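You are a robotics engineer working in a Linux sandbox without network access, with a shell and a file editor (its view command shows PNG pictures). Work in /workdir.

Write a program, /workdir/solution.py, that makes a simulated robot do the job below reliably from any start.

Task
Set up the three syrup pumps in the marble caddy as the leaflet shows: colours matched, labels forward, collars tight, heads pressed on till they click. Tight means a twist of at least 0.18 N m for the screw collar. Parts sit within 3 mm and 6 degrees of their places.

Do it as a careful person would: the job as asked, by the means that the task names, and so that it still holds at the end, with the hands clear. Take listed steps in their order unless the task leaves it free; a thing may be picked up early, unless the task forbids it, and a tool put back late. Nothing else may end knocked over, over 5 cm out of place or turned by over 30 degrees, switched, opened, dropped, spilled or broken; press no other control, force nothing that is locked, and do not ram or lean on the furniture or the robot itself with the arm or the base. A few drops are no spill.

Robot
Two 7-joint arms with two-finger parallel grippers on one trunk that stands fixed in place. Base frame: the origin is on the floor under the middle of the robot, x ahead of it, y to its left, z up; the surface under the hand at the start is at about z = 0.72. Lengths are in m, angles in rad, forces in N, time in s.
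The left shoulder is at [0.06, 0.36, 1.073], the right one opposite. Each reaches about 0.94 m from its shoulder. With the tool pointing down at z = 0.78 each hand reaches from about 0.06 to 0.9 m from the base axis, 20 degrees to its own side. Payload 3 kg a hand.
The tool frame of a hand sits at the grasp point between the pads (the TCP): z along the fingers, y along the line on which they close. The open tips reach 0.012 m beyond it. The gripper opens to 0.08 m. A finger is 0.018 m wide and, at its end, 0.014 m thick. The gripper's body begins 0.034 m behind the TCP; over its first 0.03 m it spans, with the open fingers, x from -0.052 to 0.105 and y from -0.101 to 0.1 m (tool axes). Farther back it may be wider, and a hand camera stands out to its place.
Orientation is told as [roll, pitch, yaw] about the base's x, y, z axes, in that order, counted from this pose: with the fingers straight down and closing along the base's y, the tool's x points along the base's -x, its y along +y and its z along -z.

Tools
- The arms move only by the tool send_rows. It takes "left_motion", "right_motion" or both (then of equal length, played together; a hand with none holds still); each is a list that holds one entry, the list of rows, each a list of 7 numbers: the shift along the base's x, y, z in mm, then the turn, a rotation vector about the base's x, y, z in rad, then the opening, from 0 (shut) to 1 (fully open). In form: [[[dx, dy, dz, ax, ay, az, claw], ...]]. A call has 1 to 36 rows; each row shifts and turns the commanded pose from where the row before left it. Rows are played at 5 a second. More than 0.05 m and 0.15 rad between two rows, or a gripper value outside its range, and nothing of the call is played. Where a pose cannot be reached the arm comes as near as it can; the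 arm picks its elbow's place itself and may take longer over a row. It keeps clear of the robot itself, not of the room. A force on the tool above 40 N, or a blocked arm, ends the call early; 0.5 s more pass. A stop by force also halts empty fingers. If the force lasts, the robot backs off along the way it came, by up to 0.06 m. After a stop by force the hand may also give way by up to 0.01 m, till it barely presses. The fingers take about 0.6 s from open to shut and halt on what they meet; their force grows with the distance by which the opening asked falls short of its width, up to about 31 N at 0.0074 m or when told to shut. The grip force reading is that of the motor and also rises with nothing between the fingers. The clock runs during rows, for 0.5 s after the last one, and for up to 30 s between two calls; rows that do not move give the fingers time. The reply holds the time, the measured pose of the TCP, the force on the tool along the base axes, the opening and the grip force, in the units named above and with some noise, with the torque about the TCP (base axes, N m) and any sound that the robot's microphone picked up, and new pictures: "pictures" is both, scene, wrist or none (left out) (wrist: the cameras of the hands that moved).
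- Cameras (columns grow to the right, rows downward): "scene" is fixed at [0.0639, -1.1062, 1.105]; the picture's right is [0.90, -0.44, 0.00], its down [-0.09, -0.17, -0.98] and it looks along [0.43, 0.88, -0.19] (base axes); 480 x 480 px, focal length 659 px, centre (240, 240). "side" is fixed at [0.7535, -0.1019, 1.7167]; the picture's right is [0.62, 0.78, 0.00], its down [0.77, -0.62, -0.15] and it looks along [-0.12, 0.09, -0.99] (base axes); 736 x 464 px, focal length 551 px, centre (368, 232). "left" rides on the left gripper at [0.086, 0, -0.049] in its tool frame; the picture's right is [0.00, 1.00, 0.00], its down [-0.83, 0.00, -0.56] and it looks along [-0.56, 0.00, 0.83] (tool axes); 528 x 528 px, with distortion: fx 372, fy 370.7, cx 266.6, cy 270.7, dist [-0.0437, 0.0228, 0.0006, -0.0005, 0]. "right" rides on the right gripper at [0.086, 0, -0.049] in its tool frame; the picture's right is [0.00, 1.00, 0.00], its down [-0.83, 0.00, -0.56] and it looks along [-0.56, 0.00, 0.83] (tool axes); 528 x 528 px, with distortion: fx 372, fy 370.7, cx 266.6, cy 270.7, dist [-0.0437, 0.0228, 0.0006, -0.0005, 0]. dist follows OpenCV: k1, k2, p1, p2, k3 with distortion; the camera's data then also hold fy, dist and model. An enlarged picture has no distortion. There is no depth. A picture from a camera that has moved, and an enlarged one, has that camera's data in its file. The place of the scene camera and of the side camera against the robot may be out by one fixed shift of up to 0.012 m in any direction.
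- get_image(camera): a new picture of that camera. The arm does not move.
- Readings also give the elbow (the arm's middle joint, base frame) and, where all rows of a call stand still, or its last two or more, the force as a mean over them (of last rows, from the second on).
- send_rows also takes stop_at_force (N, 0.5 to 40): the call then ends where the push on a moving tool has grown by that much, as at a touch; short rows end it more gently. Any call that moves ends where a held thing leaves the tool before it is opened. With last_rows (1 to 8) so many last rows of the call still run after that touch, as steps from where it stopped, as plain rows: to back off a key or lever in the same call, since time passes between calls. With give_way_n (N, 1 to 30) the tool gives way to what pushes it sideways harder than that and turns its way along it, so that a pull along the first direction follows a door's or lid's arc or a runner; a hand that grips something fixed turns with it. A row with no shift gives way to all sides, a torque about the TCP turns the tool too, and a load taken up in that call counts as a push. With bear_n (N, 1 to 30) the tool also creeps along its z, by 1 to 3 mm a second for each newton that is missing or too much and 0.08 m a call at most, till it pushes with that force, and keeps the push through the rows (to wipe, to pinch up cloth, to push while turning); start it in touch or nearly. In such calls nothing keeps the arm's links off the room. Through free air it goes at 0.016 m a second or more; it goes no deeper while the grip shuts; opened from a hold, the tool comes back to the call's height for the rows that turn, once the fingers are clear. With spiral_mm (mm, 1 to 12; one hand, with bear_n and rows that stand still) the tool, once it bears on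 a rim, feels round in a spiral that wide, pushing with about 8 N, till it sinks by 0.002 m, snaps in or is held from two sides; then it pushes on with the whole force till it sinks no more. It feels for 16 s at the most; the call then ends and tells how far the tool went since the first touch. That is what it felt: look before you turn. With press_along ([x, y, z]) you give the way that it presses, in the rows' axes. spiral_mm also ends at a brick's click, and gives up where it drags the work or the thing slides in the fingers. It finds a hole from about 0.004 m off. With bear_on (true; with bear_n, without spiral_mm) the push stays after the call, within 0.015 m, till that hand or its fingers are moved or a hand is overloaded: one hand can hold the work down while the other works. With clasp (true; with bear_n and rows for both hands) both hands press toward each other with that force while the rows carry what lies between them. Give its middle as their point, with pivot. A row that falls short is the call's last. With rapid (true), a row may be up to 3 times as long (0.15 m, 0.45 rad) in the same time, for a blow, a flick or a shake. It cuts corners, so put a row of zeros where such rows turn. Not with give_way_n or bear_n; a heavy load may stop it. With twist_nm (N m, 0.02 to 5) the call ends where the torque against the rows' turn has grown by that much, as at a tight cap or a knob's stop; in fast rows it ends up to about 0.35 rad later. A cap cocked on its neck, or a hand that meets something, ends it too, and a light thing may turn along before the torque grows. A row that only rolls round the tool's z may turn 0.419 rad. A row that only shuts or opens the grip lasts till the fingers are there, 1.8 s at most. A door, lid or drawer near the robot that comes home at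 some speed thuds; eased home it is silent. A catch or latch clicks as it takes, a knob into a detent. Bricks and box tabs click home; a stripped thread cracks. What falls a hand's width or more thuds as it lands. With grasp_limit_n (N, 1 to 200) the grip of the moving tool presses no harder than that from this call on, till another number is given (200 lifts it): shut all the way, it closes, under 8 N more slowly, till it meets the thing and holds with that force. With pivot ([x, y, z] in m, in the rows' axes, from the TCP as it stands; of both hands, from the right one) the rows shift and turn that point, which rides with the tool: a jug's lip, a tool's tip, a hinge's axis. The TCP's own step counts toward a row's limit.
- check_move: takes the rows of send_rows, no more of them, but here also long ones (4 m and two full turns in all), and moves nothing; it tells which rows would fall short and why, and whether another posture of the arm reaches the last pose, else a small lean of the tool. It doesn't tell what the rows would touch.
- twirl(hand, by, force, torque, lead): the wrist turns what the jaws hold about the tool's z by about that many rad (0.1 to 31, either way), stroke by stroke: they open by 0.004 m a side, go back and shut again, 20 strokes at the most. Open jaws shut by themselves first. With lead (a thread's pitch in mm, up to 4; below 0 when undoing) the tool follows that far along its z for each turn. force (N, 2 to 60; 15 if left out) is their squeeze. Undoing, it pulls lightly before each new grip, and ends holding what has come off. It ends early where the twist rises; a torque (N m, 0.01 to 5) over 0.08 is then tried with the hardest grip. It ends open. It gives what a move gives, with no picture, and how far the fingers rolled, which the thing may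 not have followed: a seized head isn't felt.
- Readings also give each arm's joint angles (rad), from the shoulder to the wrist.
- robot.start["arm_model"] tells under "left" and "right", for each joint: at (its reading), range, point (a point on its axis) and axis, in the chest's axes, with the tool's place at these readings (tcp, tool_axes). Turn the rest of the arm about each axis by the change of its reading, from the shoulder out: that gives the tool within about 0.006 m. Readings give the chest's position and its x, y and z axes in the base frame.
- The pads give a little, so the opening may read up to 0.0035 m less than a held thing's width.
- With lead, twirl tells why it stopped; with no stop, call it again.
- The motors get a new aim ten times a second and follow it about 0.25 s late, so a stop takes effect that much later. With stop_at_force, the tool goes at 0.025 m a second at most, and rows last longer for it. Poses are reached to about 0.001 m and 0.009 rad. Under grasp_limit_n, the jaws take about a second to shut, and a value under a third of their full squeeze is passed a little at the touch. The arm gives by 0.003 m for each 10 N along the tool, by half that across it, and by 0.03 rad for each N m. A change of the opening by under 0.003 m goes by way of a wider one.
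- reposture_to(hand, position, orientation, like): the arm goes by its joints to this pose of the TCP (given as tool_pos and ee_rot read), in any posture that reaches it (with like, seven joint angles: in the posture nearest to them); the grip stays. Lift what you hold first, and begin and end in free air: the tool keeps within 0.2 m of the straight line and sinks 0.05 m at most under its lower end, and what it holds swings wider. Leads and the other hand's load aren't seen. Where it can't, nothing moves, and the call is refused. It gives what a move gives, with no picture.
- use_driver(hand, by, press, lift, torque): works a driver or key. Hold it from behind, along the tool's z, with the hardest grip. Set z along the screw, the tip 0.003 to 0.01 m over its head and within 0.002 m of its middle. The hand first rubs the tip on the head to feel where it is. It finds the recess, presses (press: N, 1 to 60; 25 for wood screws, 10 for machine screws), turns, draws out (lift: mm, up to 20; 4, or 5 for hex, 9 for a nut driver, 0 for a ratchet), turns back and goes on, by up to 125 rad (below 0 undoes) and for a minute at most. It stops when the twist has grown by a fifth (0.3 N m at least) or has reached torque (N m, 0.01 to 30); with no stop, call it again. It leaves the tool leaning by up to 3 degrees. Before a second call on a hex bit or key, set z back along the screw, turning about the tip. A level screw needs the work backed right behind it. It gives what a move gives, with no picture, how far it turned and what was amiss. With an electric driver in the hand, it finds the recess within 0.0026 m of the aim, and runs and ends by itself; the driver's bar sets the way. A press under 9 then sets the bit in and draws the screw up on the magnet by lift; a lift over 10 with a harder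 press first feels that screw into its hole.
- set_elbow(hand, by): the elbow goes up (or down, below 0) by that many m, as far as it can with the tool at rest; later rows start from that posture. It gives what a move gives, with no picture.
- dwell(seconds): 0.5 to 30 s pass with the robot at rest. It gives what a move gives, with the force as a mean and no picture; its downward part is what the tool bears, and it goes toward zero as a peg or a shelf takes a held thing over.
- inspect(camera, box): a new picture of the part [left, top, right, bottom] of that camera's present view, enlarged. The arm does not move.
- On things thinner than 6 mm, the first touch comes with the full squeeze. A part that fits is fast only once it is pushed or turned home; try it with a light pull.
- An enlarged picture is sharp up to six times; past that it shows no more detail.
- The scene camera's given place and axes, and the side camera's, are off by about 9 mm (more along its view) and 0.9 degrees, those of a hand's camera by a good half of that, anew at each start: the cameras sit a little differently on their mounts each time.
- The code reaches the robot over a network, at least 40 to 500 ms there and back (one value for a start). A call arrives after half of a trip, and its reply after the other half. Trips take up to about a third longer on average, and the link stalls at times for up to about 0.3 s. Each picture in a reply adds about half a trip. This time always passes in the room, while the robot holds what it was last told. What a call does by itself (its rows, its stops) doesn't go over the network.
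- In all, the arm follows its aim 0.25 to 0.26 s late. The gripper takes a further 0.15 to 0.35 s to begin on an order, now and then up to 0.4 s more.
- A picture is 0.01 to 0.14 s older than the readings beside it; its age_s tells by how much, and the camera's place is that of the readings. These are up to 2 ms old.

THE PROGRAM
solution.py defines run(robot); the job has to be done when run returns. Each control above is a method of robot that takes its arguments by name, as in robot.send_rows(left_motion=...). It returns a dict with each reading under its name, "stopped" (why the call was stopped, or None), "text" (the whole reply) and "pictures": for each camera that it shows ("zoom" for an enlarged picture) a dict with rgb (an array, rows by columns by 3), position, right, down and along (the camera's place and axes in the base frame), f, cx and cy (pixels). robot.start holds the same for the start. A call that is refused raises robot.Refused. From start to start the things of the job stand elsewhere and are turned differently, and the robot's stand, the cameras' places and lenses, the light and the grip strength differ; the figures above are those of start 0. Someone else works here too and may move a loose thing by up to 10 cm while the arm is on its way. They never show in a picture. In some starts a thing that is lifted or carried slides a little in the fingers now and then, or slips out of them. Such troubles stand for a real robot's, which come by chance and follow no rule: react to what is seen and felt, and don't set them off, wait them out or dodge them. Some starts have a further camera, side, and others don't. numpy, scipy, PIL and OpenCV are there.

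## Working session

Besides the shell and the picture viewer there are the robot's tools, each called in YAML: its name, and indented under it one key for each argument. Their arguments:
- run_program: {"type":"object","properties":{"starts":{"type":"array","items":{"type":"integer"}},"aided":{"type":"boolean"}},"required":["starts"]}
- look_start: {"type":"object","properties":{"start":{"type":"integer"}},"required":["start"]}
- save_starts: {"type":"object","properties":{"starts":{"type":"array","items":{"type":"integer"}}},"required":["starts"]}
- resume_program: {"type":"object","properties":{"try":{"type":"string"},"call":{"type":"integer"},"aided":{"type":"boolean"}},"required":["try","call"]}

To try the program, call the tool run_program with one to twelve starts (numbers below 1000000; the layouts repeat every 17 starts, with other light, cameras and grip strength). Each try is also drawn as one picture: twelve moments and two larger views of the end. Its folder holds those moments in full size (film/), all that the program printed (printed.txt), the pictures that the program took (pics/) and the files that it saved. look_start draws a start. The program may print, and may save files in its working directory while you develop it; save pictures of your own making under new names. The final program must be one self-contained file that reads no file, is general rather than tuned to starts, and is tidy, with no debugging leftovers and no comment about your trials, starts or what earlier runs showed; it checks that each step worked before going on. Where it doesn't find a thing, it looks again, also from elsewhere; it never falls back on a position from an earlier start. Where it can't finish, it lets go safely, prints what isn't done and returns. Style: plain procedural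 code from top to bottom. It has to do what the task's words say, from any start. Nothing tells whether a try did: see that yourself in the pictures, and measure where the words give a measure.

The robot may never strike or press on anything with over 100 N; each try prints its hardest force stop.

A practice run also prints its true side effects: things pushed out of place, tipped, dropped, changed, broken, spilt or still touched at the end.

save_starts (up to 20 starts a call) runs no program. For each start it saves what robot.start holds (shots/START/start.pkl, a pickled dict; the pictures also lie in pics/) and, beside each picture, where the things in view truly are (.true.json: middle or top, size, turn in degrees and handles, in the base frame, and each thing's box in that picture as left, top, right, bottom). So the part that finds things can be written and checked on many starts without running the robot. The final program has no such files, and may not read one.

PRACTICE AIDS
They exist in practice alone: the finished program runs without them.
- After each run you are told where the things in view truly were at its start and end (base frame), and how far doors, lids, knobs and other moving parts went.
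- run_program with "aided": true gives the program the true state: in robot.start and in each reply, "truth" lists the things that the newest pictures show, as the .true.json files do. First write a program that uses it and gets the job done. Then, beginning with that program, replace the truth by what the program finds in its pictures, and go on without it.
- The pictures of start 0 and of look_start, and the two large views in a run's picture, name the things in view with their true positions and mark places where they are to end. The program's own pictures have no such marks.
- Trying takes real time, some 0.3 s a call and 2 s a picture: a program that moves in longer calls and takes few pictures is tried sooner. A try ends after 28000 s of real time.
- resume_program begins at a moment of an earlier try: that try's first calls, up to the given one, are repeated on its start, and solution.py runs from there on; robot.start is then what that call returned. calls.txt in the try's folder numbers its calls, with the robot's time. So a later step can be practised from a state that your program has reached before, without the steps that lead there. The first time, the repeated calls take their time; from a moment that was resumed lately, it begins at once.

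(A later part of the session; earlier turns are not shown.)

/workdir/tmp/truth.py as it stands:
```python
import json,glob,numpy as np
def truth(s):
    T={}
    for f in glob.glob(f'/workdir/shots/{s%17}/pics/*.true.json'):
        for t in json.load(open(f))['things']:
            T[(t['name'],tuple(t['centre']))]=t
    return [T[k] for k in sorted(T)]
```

View /workdir/start0/pics/000_side.png

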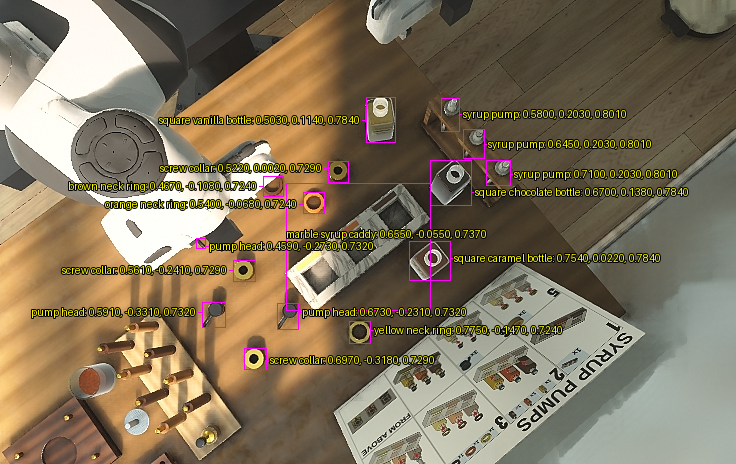

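View /workdir/start0/pics/000_scene.png

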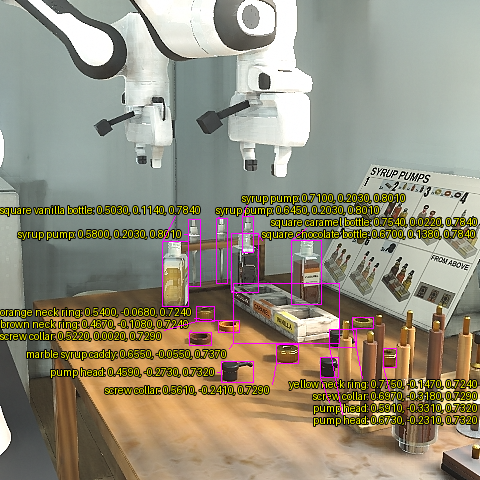

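```bash
cd /workdir && cat tmp/show.py tmp/mont.py && python3 -c "
import sys; sys.path.insert(0,'tmp')
from truth import *
for s in range(17):
    T=truth(s)
    print(s,' | '.join('%s %d,%d%s'%(''.join(w[:3] for w in t['name'].split()[-2:]) if 'bottle' not in t['name'] and 'ring' not in t['name'] else t['name'].split()[-1][:1].upper()+t['name'].split()[1 if 'bottle' in t['name'] else 0][:3],t['centre'][0]*1000,t['centre'][1]*1000,(',%d'%t.get('turn',t.get('yaw',0))) if any(k in t['name'] for k in ('bottle','caddy','head')) else '') for t in T))
print(T[0])
"; ls runs/011_start8 runs/011_start8/pics | head -40
```

```text
import sys,pickle,numpy as np,cv2
d,cols,size=sys.argv[1],int(sys.argv[2]),int(sys.argv[3]); keys=sys.argv[4:]
L=pickle.load(open(d+'/log.pkl','rb')); ims=[]
for k,l in enumerate(L):
    if keys and not any(q in l[0]+':'+l[1] for q in keys): continue
    im=cv2.resize(l[2]['rgb'],(size,size),interpolation=cv2.INTER_AREA).copy(); cv2.putText(im,f'{k} {l[0]}',(3,14),0,0.5,(255,0,255)); ims.append(im)
while len(ims)%cols: ims.append(ims[0]*0)
cv2.imwrite('/workdir/tmp/a.png',np.vstack([np.hstack(ims[i:i+cols]) for i in range(0,len(ims),cols)])[...,::-1])
import sys
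from PIL import Image, ImageDraw
out=sys.argv[1]; cols=int(sys.argv[2]); size=int(sys.argv[3]); fs=sys.argv[4:]
rows=(len(fs)+cols-1)//cols
M=Image.new('RGB',(cols*size,rows*size))
for k,f in enumerate(fs):
    i=Image.open(f).convert('RGB'); s=size/max(i.size); i=i.resize((int(i.size[0]*s),int(i.size[1]*s)),Image.LANCZOS)
    ImageDraw.Draw(i).text((3,3),f.split('/')[-1],fill=(255,0,255))
    M.paste(i,((k%cols)*size,(k//cols)*size))
M.save(out)
0 Rbro 467,-108 | syrcad 655,-55,-90 | Rora 540,-68 | pumhea 459,-273,94 | pumhea 591,-331,15 | pumhea 673,-231,18 | scrcol 522,2 | scrcol 561,-241 | scrcol 697,-318 | Bcar 754,22,0 | Bcho 670,138,92 | Bvan 503,114,60 | syrpum 580,203 | syrpum 645,203 | syrpum 710,203 | Ryel 775,-147
1 Rbro 831,22 | syrcad 703,87,-93 | Rora 853,109 | pumhea 448,-63,43 | pumhea 603,14,22 | pumhea 849,-147,50 | scrcol 661,-102 | scrcol 743,-121 | scrcol 794,83 | Bcar 612,108,12 | Bcho 447,307,15 | Bvan 820,189,-165 | syrpum 558,288 | syrpum 621,303 | syrpum 684,318 | Ryel 524,-65
2 Rbro 436,101 | syrcad 653,101,-90 | Rora 787,251 | pumhea 587,-99,46 | pumhea 663,-82,-170 | pumhea 723,-120,126 | scrcol 458,-109 | scrcol 746,50 | scrcol 755,194 | Bcar 747,-44,111 | Bcho 435,30,-176 | Bvan 544,161,-95 | syrpum 463,320 | syrpum 528,323 | syrpum 593,326 | Ryel 691,337
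3 Rbro 679,-27 | syrcad 803,-14,83 | Rora 584,65 | pumhea 549,-340,85 | pumhea 592,-143,-75 | pumhea 683,-241,12 | scrcol 601,-76 | scrcol 803,-255 | scrcol 903,-291 | Bcar 776,177,-67 | Bcho 598,156,-93 | Bvan 681,50,-8 | syrpum 600,251 | syrpum 665,254 | syrpum 730,257 | Ryel 620,-310
4 Rbro 698,160 | syrcad 625,-29,-86 | Rora 454,-25 | pumhea 688,-311,124 | pumhea 773,-93,-61 | pumhea 821,-229,72 | scrcol 467,-250 | scrcol 638,-205 | scrcol 706,-211 | Bcar 499,109,-166 | Bcho 765,-20,-161 | Bvan 727,56,-68 | syrpum 574,256 | syrpum 639,254 | syrpum 704,252 | Ryel 539,-230
5 Rbro 577,27 | syrcad 671,-56,-92 | Rora 540,-187 | pumhea 447,-269,-161 | pumhea 669,-359,-93 | pumhea 780,-298,119 | scrcol 474,62 | scrcol 701,-258 | scrcol 759,-35 | Bcar 473,169,42 | Bcho 726,124,23 | Bvan 784,-147,-52 | syrpum 581,203 | syrpum 646,202 | syrpum 711,200 | Ryel 537,-278
6 Rbro 825,-143 | syrcad 689,-70,-90 | Rora 606,75 | pumhea 457,1,66 | pumhea 463,-199,-42 | pumhea 813,-202,-85 | scrcol 460,-344 | scrcol 596,-65 | scrcol 787,-42 | Bcar 820,123,171 | Bcho 486,-68,109 | Bvan 839,33,-65 | syrpum 745,208 | syrpum 810,206 | syrpum 875,205 | Ryel 588,-238
7 Rbro 570,-51 | syrcad 676,-22,-90 | Rora 771,-76 | pumhea 581,-219,109 | pumhea 711,-211,115 | pumhea 840,-164,118 | scrcol 478,59 | scrcol 591,20 | scrcol 778,70 | Bcar 742,178,-180 | Bcho 470,137,163 | Bvan 561,-132,-75 | syrpum 630,253 | syrpum 695,253 | syrpum 760,253 | Ryel 812,-7
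8 Rbro 520,-12 | syrcad 629,-34,-94 | Rora 630,-259 | pumhea 434,-106,-11 | pumhea 448,-304,60 | pumhea 751,-284,165 | scrcol 522,-197 | scrcol 599,-344 | scrcol 715,-353 | Bcar 395,-16,-69 | Bcho 764,27,-132 | Bvan 408,122,117 | syrpum 497,197 | syrpum 562,197 | syrpum 627,196 | Ryel 750,-146
9 Rbro 834,-203 | syrcad 539,-25,164 | Rora 834,2 | pumhea 581,-139,-78 | pumhea 699,-352,103 | pumhea 814,-95,111 | scrcol 484,-221 | scrcol 740,-228 | scrcol 846,-352 | Bcar 733,87,65 | Bcho 837,150,1 | Bvan 729,-29,158 | syrpum 552,185 | syrpum 617,187 | syrpum 682,190 | Ryel 635,-227
10 Rbro 806,-326 | syrcad 658,-61,-81 | Rora 519,56 | pumhea 601,-344,-15 | pumhea 778,-117,163 | pumhea 829,-259,39 | scrcol 528,-137 | scrcol 604,-259 | scrcol 817,115 | Bcar 450,73,5 | Bcho 815,3,-32 | Bvan 622,125,-115 | syrpum 624,203 | syrpum 689,203 | syrpum 754,204 | Ryel 748,-252
11 Rbro 657,123 | syrcad 683,-69,-88 | Rora 535,-276 | pumhea 570,-342,-70 | pumhea 778,-254,13 | pumhea 827,-159,37 | scrcol 441,-39 | scrcol 655,-308 | scrcol 827,-328 | Bcar 780,-3,-2 | Bcho 752,123,143 | Bvan 823,-81,-134 | syrpum 630,203 | syrpum 695,203 | syrpum 760,203 | Ryel 580,-25
12 Rbro 476,-18 | syrcad 658,20,-95 | Rora 448,80 | pumhea 445,-136,50 | pumhea 645,-172,129 | pumhea 763,-217,-68 | scrcol 542,-76 | scrcol 562,-196 | scrcol 745,-34 | Bcar 796,205,-132 | Bcho 766,105,-141 | Bvan 488,150,-176 | syrpum 530,240 | syrpum 595,234 | syrpum 659,229 | Ryel 556,116
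13 Rbro 522,-196 | syrcad 701,52,99 | Rora 785,-126 | pumhea 568,43,-44 | pumhea 680,-316,112 | pumhea 872,-261,33 | scrcol 416,60 | scrcol 592,-272 | scrcol 713,-185 | Bcar 389,145,-175 | Bcho 810,253,29 | Bvan 563,-59,47 | syrpum 581,229 | syrpum 646,231 | syrpum 711,234 | Ryel 591,129
14 Rbro 386,-329 | syrcad 655,-55,-90 | Rora 418,55 | pumhea 487,-175,-167 | pumhea 597,-328,165 | pumhea 692,-336,-52 | scrcol 551,-252 | scrcol 576,-56 | scrcol 774,-149 | Bcar 757,-52,28 | Bcho 558,49,16 | Bvan 766,44,-67 | syrpum 604,173 | syrpum 669,174 | syrpum 734,175 | Ryel 468,133
15 Rbro 471,184 | syrcad 619,-14,-92 | Rora 745,-125 | pumhea 362,-54,-90 | pumhea 505,-172,13 | pumhea 852,-299,60 | scrcol 605,-215 | scrcol 672,-183 | scrcol 765,-211 | Bcar 737,-36,171 | Bcho 730,31,96 | Bvan 430,0,-90 | syrpum 552,252 | syrpum 617,250 | syrpum 682,247 | Ryel 524,44
16 Rbro 745,-171 | syrcad 635,-78,-87 | Rora 533,-264 | pumhea 422,-286,-131 | pumhea 554,-353,80 | pumhea 736,-253,-52 | scrcol 545,-152 | scrcol 596,-288 | scrcol 769,-5 | Bcar 491,114,92 | Bcho 461,-165,10 | Bvan 436,3,122 | syrpum 643,198 | syrpum 707,200 | syrpum 772,203 | Ryel 375,88
{'name': 'brown neck ring', 'centre': [0.745, -0.171, 0.724], 'size': [0.038, 0.038, 0.009], 'yaw': 16.0, 'tilt': 0, 'foot_top_z': [0.72, 0.729]}
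runs/011_start8:
calls.txt
film
film.png
log.pkl
out.txt
pics
printed.txt
solution.py

runs/011_start8/pics:
000_left.json
000_left.png
000_right.json
000_right.png
000_scene.json
000_scene.png
000_side.json
000_side.png
002_right.json
002_right.png
004_right.json
004_right.png
005_right.json
005_right.png
007_right.json
007_right.png
008_right.json
008_right.png
010_right.json
010_right.png
011_right.json
011_right.png
013_right.json
013_right.png
014_right.json
014_right.png
019_left.json
019_left.png
020_left.json
```

```bash
cd /workdir && python3 tmp/mont.py tmp/a.png 3 528 runs/011_start8/pics/0{02,04,05,07,08,10,11,13,14}_right.png; cat runs/011_start8/out.txt | cut -c1-200
```

```text
right 0.46 0.27 1.08 0.4 0 [0.4597, -0.2695, 1.0799] [-0.002, 0.398, 0.0] [0.136, -0.176, 0.049, 2.201, 0.077, 1.508, 0.162] None
right 0.46 0.06 1.08 0.4 0 [0.4595, -0.0595, 1.0799] [0.004, 0.4, 0.002] [0.314, 0.056, 0.251, 1.943, 0.201, 1.485, 0.515] None
right 0.62 0.05 1.08 0.2 0 [0.6204, -0.0506, 1.0807] [0.002, 0.204, 0.003] [0.311, 0.407, 0.204, 1.466, 0.019, 1.456, 0.501] None
right 0.67 0.27 1.08 0.25 0 [0.6694, -0.2707, 1.0793] [-0.004, 0.248, -0.008] [0.072, 0.367, 0.077, 1.511, 0.007, 1.511, 0.154] None
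right 0.62 0.16 1.05 0.15 -1.3 [0.6213, -0.1602, 1.0506] [0.002, 0.156, -1.295] [0.253, 0.159, 0.051, 1.925, 0.168, 1.058, 1.515] None
right 0.6 0.1 0.97 -0.15 0.4 [0.5981, -0.0997, 0.9693] [-0.003, -0.155, 0.396] [0.237, 0.208, 0.218, 2.129, -0.093, 0.656, 0.12] None
right 0.6 0.2 1.05 0.15 1.6 [0.6013, -0.1996, 1.0501] [0.004, 0.147, 1.602] [0.079, 0.098, 0.257, 1.998, -0.183, 1.103, -1.18] None
right 0.72 0.1 1.05 0.3 3.3 [0.7196, -0.0998, 1.0509] [-0.002, 0.302, -2.983] [-0.007, 0.4, 0.45, 1.709, -0.332, 0.798, -2.716] None
right 0.74 0.28 1.05 0.3 3.1 [0.7407, -0.2813, 1.0502] [-0.003, 0.298, 3.1] [-0.223, 0.312, 0.377, 1.82, -0.234, 0.744, -2.829] None
left 0.46 0.27 1.08 0.4 0 [0.4593, 0.2674, 1.0806] [-0.002, 0.402, 0.0] [0.075, -0.176, 0.11, 2.197, 0.089, 1.515, 0.155] None
left 0.46 0.06 1.08 0.4 0 [0.4589, 0.0631, 1.0811] [-0.002, 0.402, 0.0] [0.255, 0.051, 0.307, 1.948, 0.197, 1.491, 0.513] None
left 0.62 0.05 1.08 0.2 0 [0.6207, 0.0492, 1.0794] [0.002, 0.197, 0.0] [0.271, 0.41, 0.26, 1.47, -0.007, 1.445, 0.52] None
left 0.67 0.27 1.08 0.25 0 [0.6695, 0.2693, 1.0794] [0.0, 0.248, 0.002] [0.028, 0.37, 0.133, 1.51, -0.009, 1.511, 0.161] None
left 0.6 0.2 1.05 0.15 -1.6 [0.6016, 0.2, 1.0502] [0.002, 0.155, -1.6] [0.033, 0.099, 0.305, 1.998, -0.199, 1.103, -1.168] None
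left 0.6 0.1 0.97 -0.15 -0.4 [0.5988, 0.1, 0.9703] [0.0, -0.15, -0.403] [0.19, 0.211, 0.265, 2.124, -0.098, 0.665, 0.115] None
left 0.6 0.14 1.05 0.15 1.4 [0.6004, 0.1404, 1.0502] [-0.002, 0.143, 1.396] [0.25, 0.112, 0.103, 1.993, 0.152, 1.016, 1.669] None
left 0.72 0.1 1.05 0.3 2.8 [0.6181, 0.1344, 1.0501] [0.002, 0.168, 2.459] [1.529, 1.548, -1.936, 1.927, 1.571, 1.826, 2.077] None
left 0.74 0.28 1.05 0.3 3.1 [0.6159, 0.1361, 1.0468] [0.002, 0.168, 2.459] [1.522, 1.592, -1.955, 1.941, 1.606, 1.861, 2.072] None
```

View /workdir/tmp/a.png

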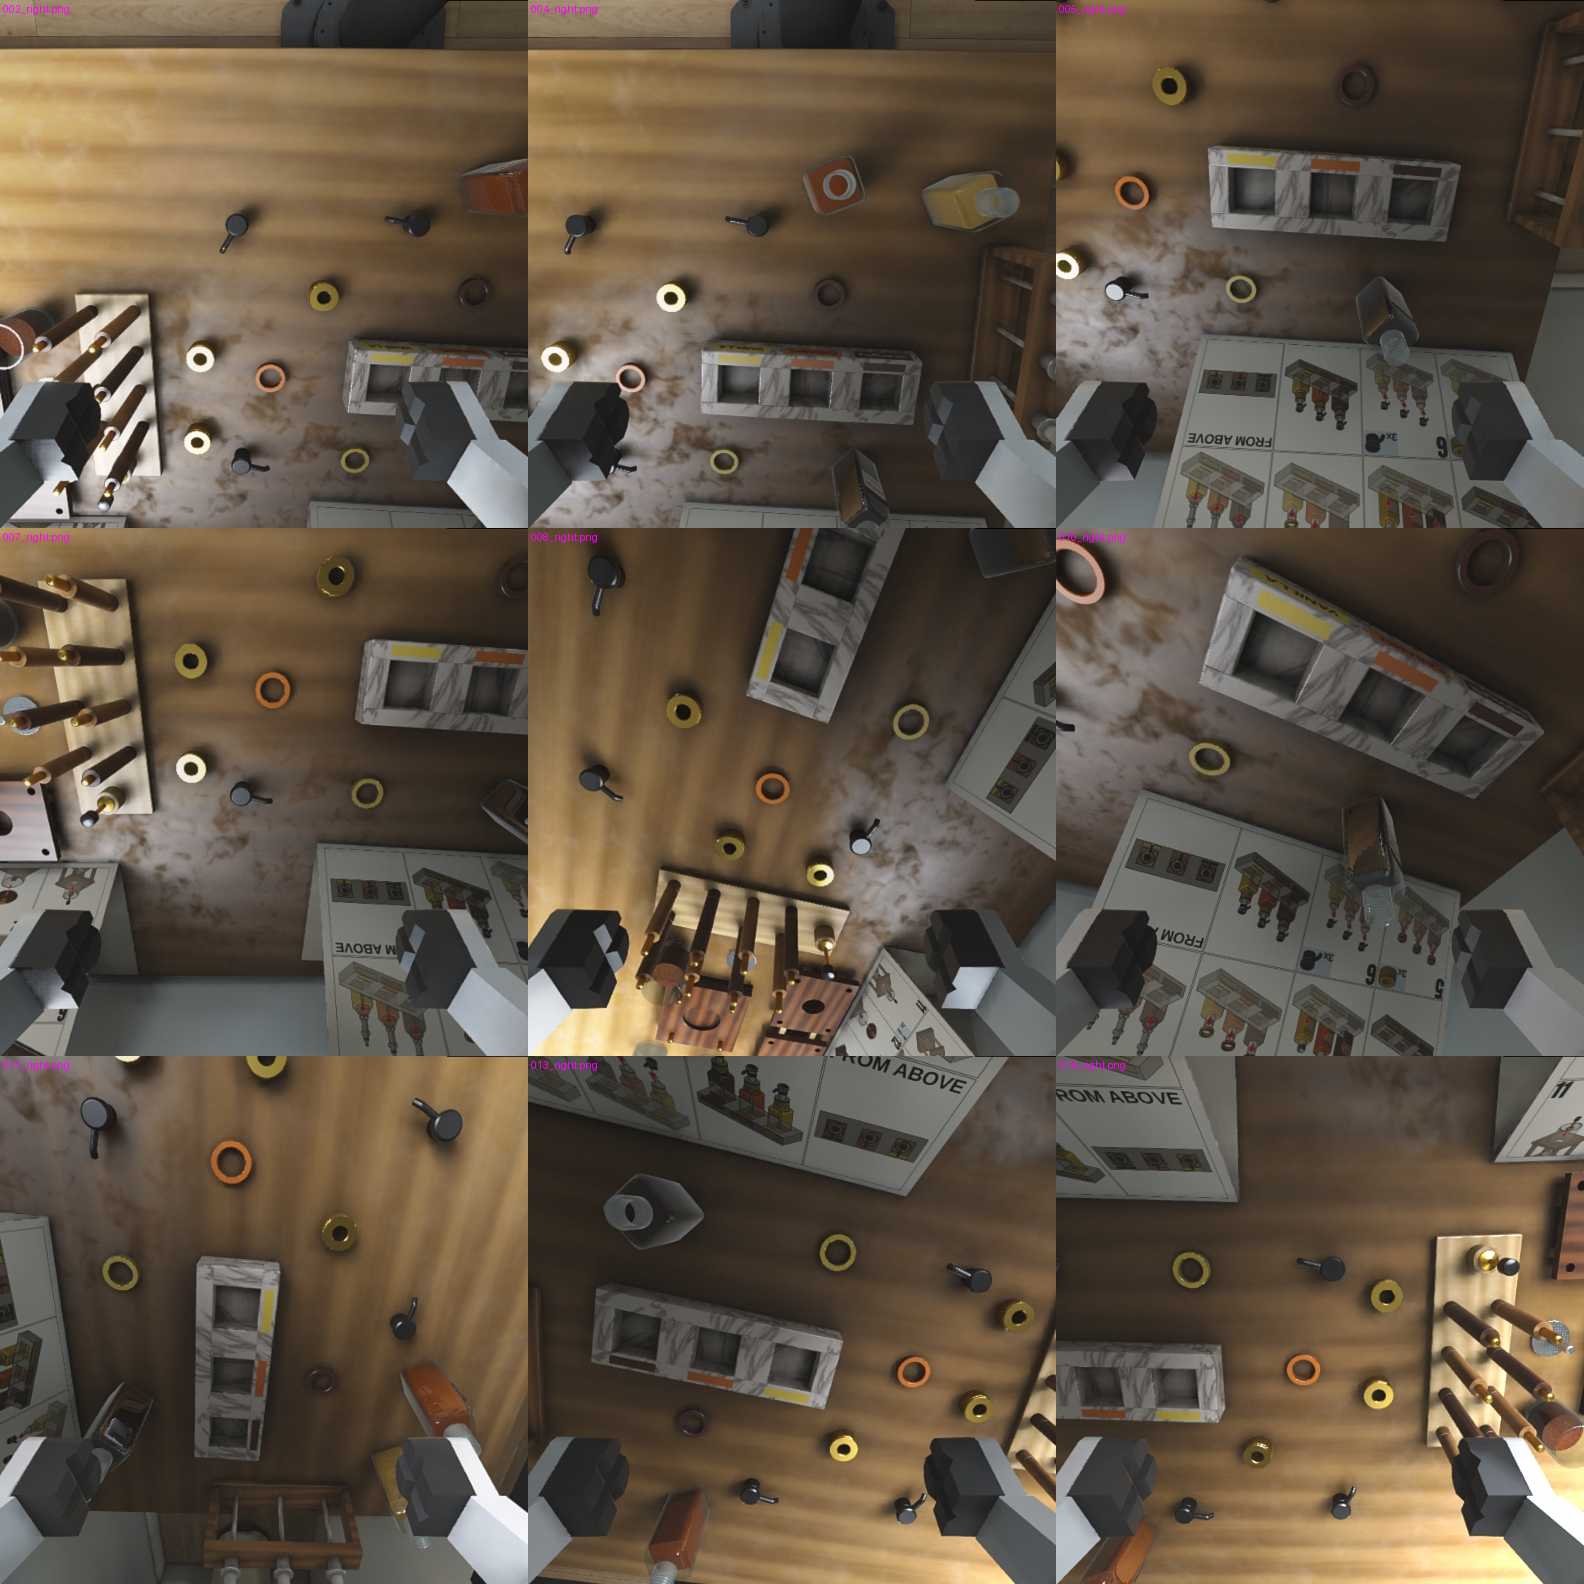

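```bash
cd /workdir && cat > src/a_motion.py <<'EOF'
import math

import cv2
import numpy as np
from scipy.optimize import least_squares
from scipy.spatial.transform import Rotation

HANDS = ("right", "left")
SIDE = {"right": -1, "left": 1}
UP = np.array([0.0, 0.0, 1.0])
TOOL_DOWN = np.diag([-1.0, 1.0, -1.0])
WRIST_LENGTH = 0.207
PARK = (0.38, 0.48, 1.06)
# x, y (toward the hand's own side), z, pitch, yaw (as for the right hand)
STATIONS = [(0.46, 0.29, 1.08, 0.40, 0.0), (0.46, 0.08, 1.08, 0.40, 0.0), (0.62, 0.06, 1.08, 0.20, 0.0),
            (0.67, 0.29, 1.08, 0.25, 0.0), (0.62, 0.16, 1.05, 0.15, -1.3), (0.60, 0.10, 0.99, -0.15, 0.4),
            (0.56, 0.26, 1.07, 0.20, 1.6), (0.72, 0.27, 1.07, 0.30, 1.6), (0.76, 0.08, 1.07, 0.45, 3.3),
            (0.79, 0.28, 1.07, 0.45, 3.1)]

S = {}


def call(name, **arguments):
    reply = getattr(S["robot"], name)(**arguments)
    if "left_tool_pos" in reply:
        S["reply"] = reply
    return reply


def wrap(angle):
    return (angle + np.pi) % (2 * np.pi) - np.pi


def matrix(angles):
    return Rotation.from_euler("xyz", angles).as_matrix()


def shoulder(hand):
    return np.array([0.06, 0.36 * SIDE[hand], 1.073])


def bearing(hand, position):
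    away = np.asarray(position) - shoulder(hand)
    return np.arctan2(away[..., 1], away[..., 0])


def unwind(hand, position, yaw):
    middle = bearing(hand, position) - SIDE[hand] * np.pi / 4
    return middle + wrap(yaw - middle)


def tool(hand):
    position = np.array(S["reply"][hand + "_tool_pos"], float)
    angles = np.array(S["reply"][hand + "_ee_rot"], float)
    guess = bearing(hand, position) + SIDE[hand] * S["reply"][hand + "_joint angles"][6]
    angles[2] = guess + wrap(angles[2] - guess)
    return position, angles


def send(hand, rows, **options):
    rows = [[float(value) for value in row] + [S["claw"][hand]] for row in rows]
    pictures = options.pop("pictures", "none")
    while True:
        reply = call("send_rows", **{hand + "_motion": [rows[:36]]}, **options,
                     pictures=pictures if len(rows) <= 36 else "none")
        rows = rows[36:]
        if reply["stopped"] or not rows:
            return reply


def move(hand, position, angles, rest=2, **options):
    start, start_angles = tool(hand)
    position, angles = np.array(position, float), np.array(angles, float)
    count = math.ceil(1.5 * max(np.linalg.norm(position - start) / 0.04, np.linalg.norm(angles - start_angles) / 0.13, 0.6))
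    share = np.linspace(0, 1, count + 1)[:, None]
    share = share * share * (3 - 2 * share)
    turns = Rotation.from_euler("xyz", start_angles + share * (angles - start_angles))
    points = start + share * (position - start)
    rows = np.c_[np.diff(points, axis=0) * 1000, (turns[1:] * turns[:-1].inv()).as_rotvec()]
    return send(hand, list(rows) + [[0] * 6] * rest, **options)


def park(hand):
    move(hand, [PARK[0], PARK[1] * SIDE[hand], PARK[2]], [0, 0, 0])
EOF
cat > tmp/survey1.py <<'EOF'

import pickle
def run(robot):
    S.update(robot=robot, reply=robot.start, claw={"left": 1.0, "right": 1.0})
    log=[]; f=open('out.txt','w')
    park('left')
    for hand in HANDS:
        for x,y,z,pitch,yaw in STATIONS:
            angles=np.array([0,pitch,-SIDE[hand]*yaw])
            for shift in (-0.015,0.015):
                p=np.array([x,y*SIDE[hand],z])+matrix(angles)[:,1]*shift
                r=move(hand,p,angles,rest=3,pictures='wrist')
                print(hand,np.round(tool(hand)[0]-p,4),np.round(tool(hand)[1]-angles,3),r[hand+'_joint angles'],r['stopped'],r['t'],file=f)
                log.append((hand,r['pictures'][hand],r[hand+'_tool_pos'],r[hand+'_ee_rot'],r[hand+'_joint angles'],r[hand+'_elbow']))
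        park(hand)
    pickle.dump(log,open('log.pkl','wb')); f.close()
EOF
cat src/a_motion.py tmp/survey1.py > solution.py; df -h /workdir | tail -1; du -sh runs
```

```text
/dev/vda        252G  1.9G   80G   3% /
431M	runs
```

run_program:
  starts: [19,21]

```text
start 19: the program ran to its end; ended at 125 s after 45 calls; force stops 0; side effects: none; picture: runs/012_start19/film.png
truly, at the start (base frame, m): marble syrup caddy middle [0.653, 0.101, 0.737], turned -90.0 degrees; square chocolate bottle middle [0.435, 0.03, 0.784], turned -176.0 degrees; brown neck ring middle [0.436, 0.101, 0.724], turned 52.0 degrees; syrup pump middle [0.463, 0.32, 0.801], turned -87.0 degrees; square caramel bottle middle [0.747, -0.044, 0.784], turned 111.0 degrees; orange neck ring middle [0.787, 0.251, 0.724], turned -171.0 degrees; syrup pump middle [0.528, 0.323, 0.801], turned -87.0 degrees; square vanilla bottle middle [0.544, 0.161, 0.784], turned -95.0 degrees; yellow neck ring middle [0.691, 0.337, 0.724], turned -1.0 degrees; syrup pump middle [0.593, 0.326, 0.801], turned -87.0 degrees; screw collar middle [0.458, -0.109, 0.729], turned -131.0 degrees; pump head middle [0.587, -0.099, 0.732], turned 46.0 degrees; screw collar middle [0.746, 0.05, 0.729], turned 94.0 degrees; pump head middle [0.723, -0.12, 0.732], turned 126.0 degrees; screw collar middle [0.755, 0.194, 0.729], turned -3.0 degrees; pump head middle [0.663, -0.082, 0.732], turned -170.0 degrees
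truly, at the end (base frame, m): marble syrup caddy middle [0.653, 0.101, 0.737], turned -90.0 degrees; square chocolate bottle middle [0.435, 0.03, 0.784], turned -176.0 degrees; brown neck ring middle [0.436, 0.101, 0.724], turned 52.0 degrees; syrup pump middle [0.463, 0.32, 0.801], turned -87.0 degrees; square caramel bottle middle [0.747, -0.044, 0.784], turned 111.0 degrees; orange neck ring middle [0.787, 0.251, 0.724], turned -171.0 degrees; syrup pump middle [0.528, 0.323, 0.801], turned -87.0 degrees; square vanilla bottle middle [0.544, 0.161, 0.784], turned -95.0 degrees; yellow neck ring middle [0.691, 0.337, 0.724], turned -1.0 degrees; syrup pump middle [0.593, 0.326, 0.801], turned -87.0 degrees; screw collar middle [0.458, -0.109, 0.729], turned -131.0 degrees; pump head middle [0.587, -0.099, 0.732], turned 46.0 degrees; screw collar middle [0.746, 0.05, 0.729], turned 94.0 degrees; pump head middle [0.723, -0.12, 0.732], turned 126.0 degrees; screw collar middle [0.755, 0.194, 0.729], turned -3.0 degrees; pump head middle [0.663, -0.082, 0.732], turned -170.0 degrees

start 21: the program ran to its end; ended at 133 s after 45 calls; force stops 0; side effects: none; picture: runs/012_start21/film.png
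truly, at the start (base frame, m): marble syrup caddy middle [0.625, -0.029, 0.737], turned -86.0 degrees; square chocolate bottle middle [0.765, -0.02, 0.784], turned -161.0 degrees; brown neck ring middle [0.698, 0.16, 0.724], turned 26.0 degrees; syrup pump middle [0.574, 0.256, 0.801], turned -92.0 degrees; square caramel bottle middle [0.499, 0.109, 0.784], turned -166.0 degrees; orange neck ring middle [0.454, -0.025, 0.724], turned -110.0 degrees; syrup pump middle [0.639, 0.254, 0.801], turned -92.0 degrees; square vanilla bottle middle [0.727, 0.056, 0.784], turned -68.0 degrees; yellow neck ring middle [0.539, -0.23, 0.724], turned -33.0 degrees; syrup pump middle [0.704, 0.252, 0.801], turned -92.0 degrees; screw collar middle [0.467, -0.25, 0.729], turned 36.0 degrees; pump head middle [0.821, -0.229, 0.732], turned 72.0 degrees; screw collar middle [0.638, -0.205, 0.729], turned -67.0 degrees; pump head middle [0.773, -0.093, 0.732], turned -61.0 degrees; screw collar middle [0.706, -0.211, 0.729], turned 89.0 degrees; pump head middle [0.688, -0.311, 0.732], turned 124.0 degrees
truly, at the end (base frame, m): marble syrup caddy middle [0.625, -0.029, 0.737], turned -86.0 degrees; square chocolate bottle middle [0.765, -0.02, 0.784], turned -161.0 degrees; brown neck ring middle [0.698, 0.16, 0.724], turned 26.0 degrees; syrup pump middle [0.574, 0.256, 0.801], turned -92.0 degrees; square caramel bottle middle [0.499, 0.109, 0.784], turned -166.0 degrees; orange neck ring middle [0.454, -0.025, 0.724], turned -110.0 degrees; syrup pump middle [0.639, 0.254, 0.801], turned -92.0 degrees; square vanilla bottle middle [0.727, 0.056, 0.784], turned -68.0 degrees; yellow neck ring middle [0.539, -0.23, 0.724], turned -33.0 degrees; syrup pump middle [0.704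, 0.252, 0.801], turned -92.0 degrees; screw collar middle [0.467, -0.25, 0.729], turned 36.0 degrees; pump head middle [0.821, -0.229, 0.732], turned 72.0 degrees; screw collar middle [0.638, -0.205, 0.729], turned -67.0 degrees; pump head middle [0.773, -0.093, 0.732], turned -61.0 degrees; screw collar middle [0.706, -0.211, 0.729], turned 89.0 degrees; pump head middle [0.688, -0.311, 0.732], turned 124.0 degrees
```

```bash
cd /workdir && cut -c1-150 runs/012_start19/out.txt | awk 'NR%2==0'; python3 tmp/mont.py tmp/a.png 4 400 $(ls runs/012_start19/pics/*_left.png | tail -20 | awk 'NR%2==0') $(ls runs/012_start19/pics/*_right.png | tail -4| awk 'NR%2==0'); python3 -c "
import pickle
s=pickle.load(open('shots/0/start.pkl','rb')); print(s['arm_model']['right'])"
```

```text
right [0.0007 0.0012 0.0015] [0. 0. 0.] [0.342, -0.178, -0.155, 2.196, 0.047, 1.515, 0.183] None 7.5
right [-0.0013  0.0017  0.0005] [0. 0. 0.] [0.506, 0.047, 0.052, 1.95, 0.206, 1.491, 0.506] None 11.8
right [ 0.0001 -0.001  -0.0003] [ 0.002 -0.001  0.   ] [0.513, 0.403, -0.038, 1.464, 0.108, 1.452, 0.454] None 16.0
right [0.0004 0.0008 0.0002] [-0.002 -0.004  0.   ] [0.255, 0.368, -0.152, 1.51, 0.079, 1.511, 0.093] None 20.9
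right [-0.0002  0.0002  0.0003] [ 0.     0.004 -0.006] [0.445, 0.201, -0.154, 1.869, 0.208, 1.079, 1.501] None 26.9
right [-0.0001 -0.     -0.0005] [-0.002 -0.002 -0.006] [0.435, 0.18, 0.042, 2.103, -0.033, 0.709, 0.103] None 33.8
right [-0.0006 -0.0005  0.    ] [0.    0.001 0.002] [0.262, -0.129, 0.005, 2.217, -0.218, 1.11, -1.234] None 39.6
right [ 0.0004 -0.0004  0.0002] [ 0.002 -0.003 -0.003] [0.29, 0.354, -0.087, 1.597, -0.274, 1.26, -1.295] None 44.1
right [-0.0022 -0.0002  0.001 ] [0.002 0.002 0.005] [0.141, 0.431, 0.269, 1.635, -0.326, 0.665, -2.73] None 50.9
right [0.0001 0.0009 0.    ] [-0.002  0.004 -0.002] [-0.096, 0.372, 0.216, 1.726, -0.234, 0.609, -2.85] None 55.2
left [ 0.001  -0.0005 -0.0002] [ 0.003  0.003 -0.   ] [0.058, -0.185, 0.056, 2.208, 0.051, 1.518, 0.096] None 68.8
left [ 0.0006 -0.0011  0.0007] [-0.003  0.    -0.002] [0.243, 0.005, 0.265, 1.998, 0.192, 1.491, 0.457] None 73.4
left [0.0009 0.0004 0.0007] [ 0.003  0.001 -0.   ] [0.251, 0.37, 0.234, 1.522, 0.003, 1.44, 0.475] None 77.6
left [ 0.0007 -0.0007 -0.0004] [-0.002  0.    -0.002] [0.005, 0.36, 0.096, 1.522, -0.007, 1.511, 0.098] None 82.1
left [-0.0004 -0.0008 -0.0005] [ 0.    -0.003 -0.001] [0.23, 0.112, 0.079, 1.99, 0.161, 1.04, 1.527] None 88.2
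left [-0.0003 -0.0004  0.0005] [0.002 0.    0.002] [0.206, 0.178, 0.225, 2.108, -0.07, 0.71, 0.073] None 95.0
left [-0.0007 -0.0004  0.0007] [ 0.     0.001 -0.002] [0.073, -0.044, 0.18, 2.119, -0.209, 1.119, -1.255] None 100.8
left [0.001  0.0008 0.0004] [-0.002 -0.003 -0.002] [0.094, 0.461, 0.148, 1.438, -0.368, 1.326, -1.269] None 104.7
left [ 0.0008 -0.0003 -0.0004] [ 0.     0.002 -0.   ] [0.026, 0.497, 0.468, 1.576, -0.496, 0.721, -2.594] None 111.5
left [-0.0008 -0.0004  0.0001] [0.002 0.002 0.002] [-0.23, 0.41, 0.419, 1.696, -0.393, 0.651, -2.712] None 116.2
{'at': [0.25988, -0.05219, 0.08098, 2.26264, 0.00524, 0.93096, 0.33702], 'range': [[-2.86234, 2.86234], [-1.72788, 1.72788], [-2.86234, 2.86234], [0.10472, 3.03687], [-2.86234, 2.86234], [-0.57596, 3.12414], [-3.64774, 2.07694]], 'point': [[0.06, -0.36, 0.0], [0.06, -0.36, 0.0], [0.0441, -0.3642, 0.3156], [0.1217, -0.3367, 0.3199], [0.4587, -0.2179, 0.1568], [0.4587, -0.2179, 0.1568], [0.5418, -0.1888, 0.0498]], 'axis': [[0.0, 0.0, 1.0], [-0.2569, 0.9664, 0.0], [-0.0504, -0.0134, 0.9986], [-0.3342, 0.9425, -0.0042], [0.757, 0.2657, -0.597], [-0.3312, 0.9436, 0.0], [0.0001, 0.0, -1.0]], 'slides': [False, False, False, False, False, False, False], 'tcp': [0.5418, -0.1888, -0.0502], 'tool_axes': [[-1.0, -0.0005, -0.0001], [-0.0005, 1.0, 0.0], [0.0001, 0.0, -1.0]]}
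```

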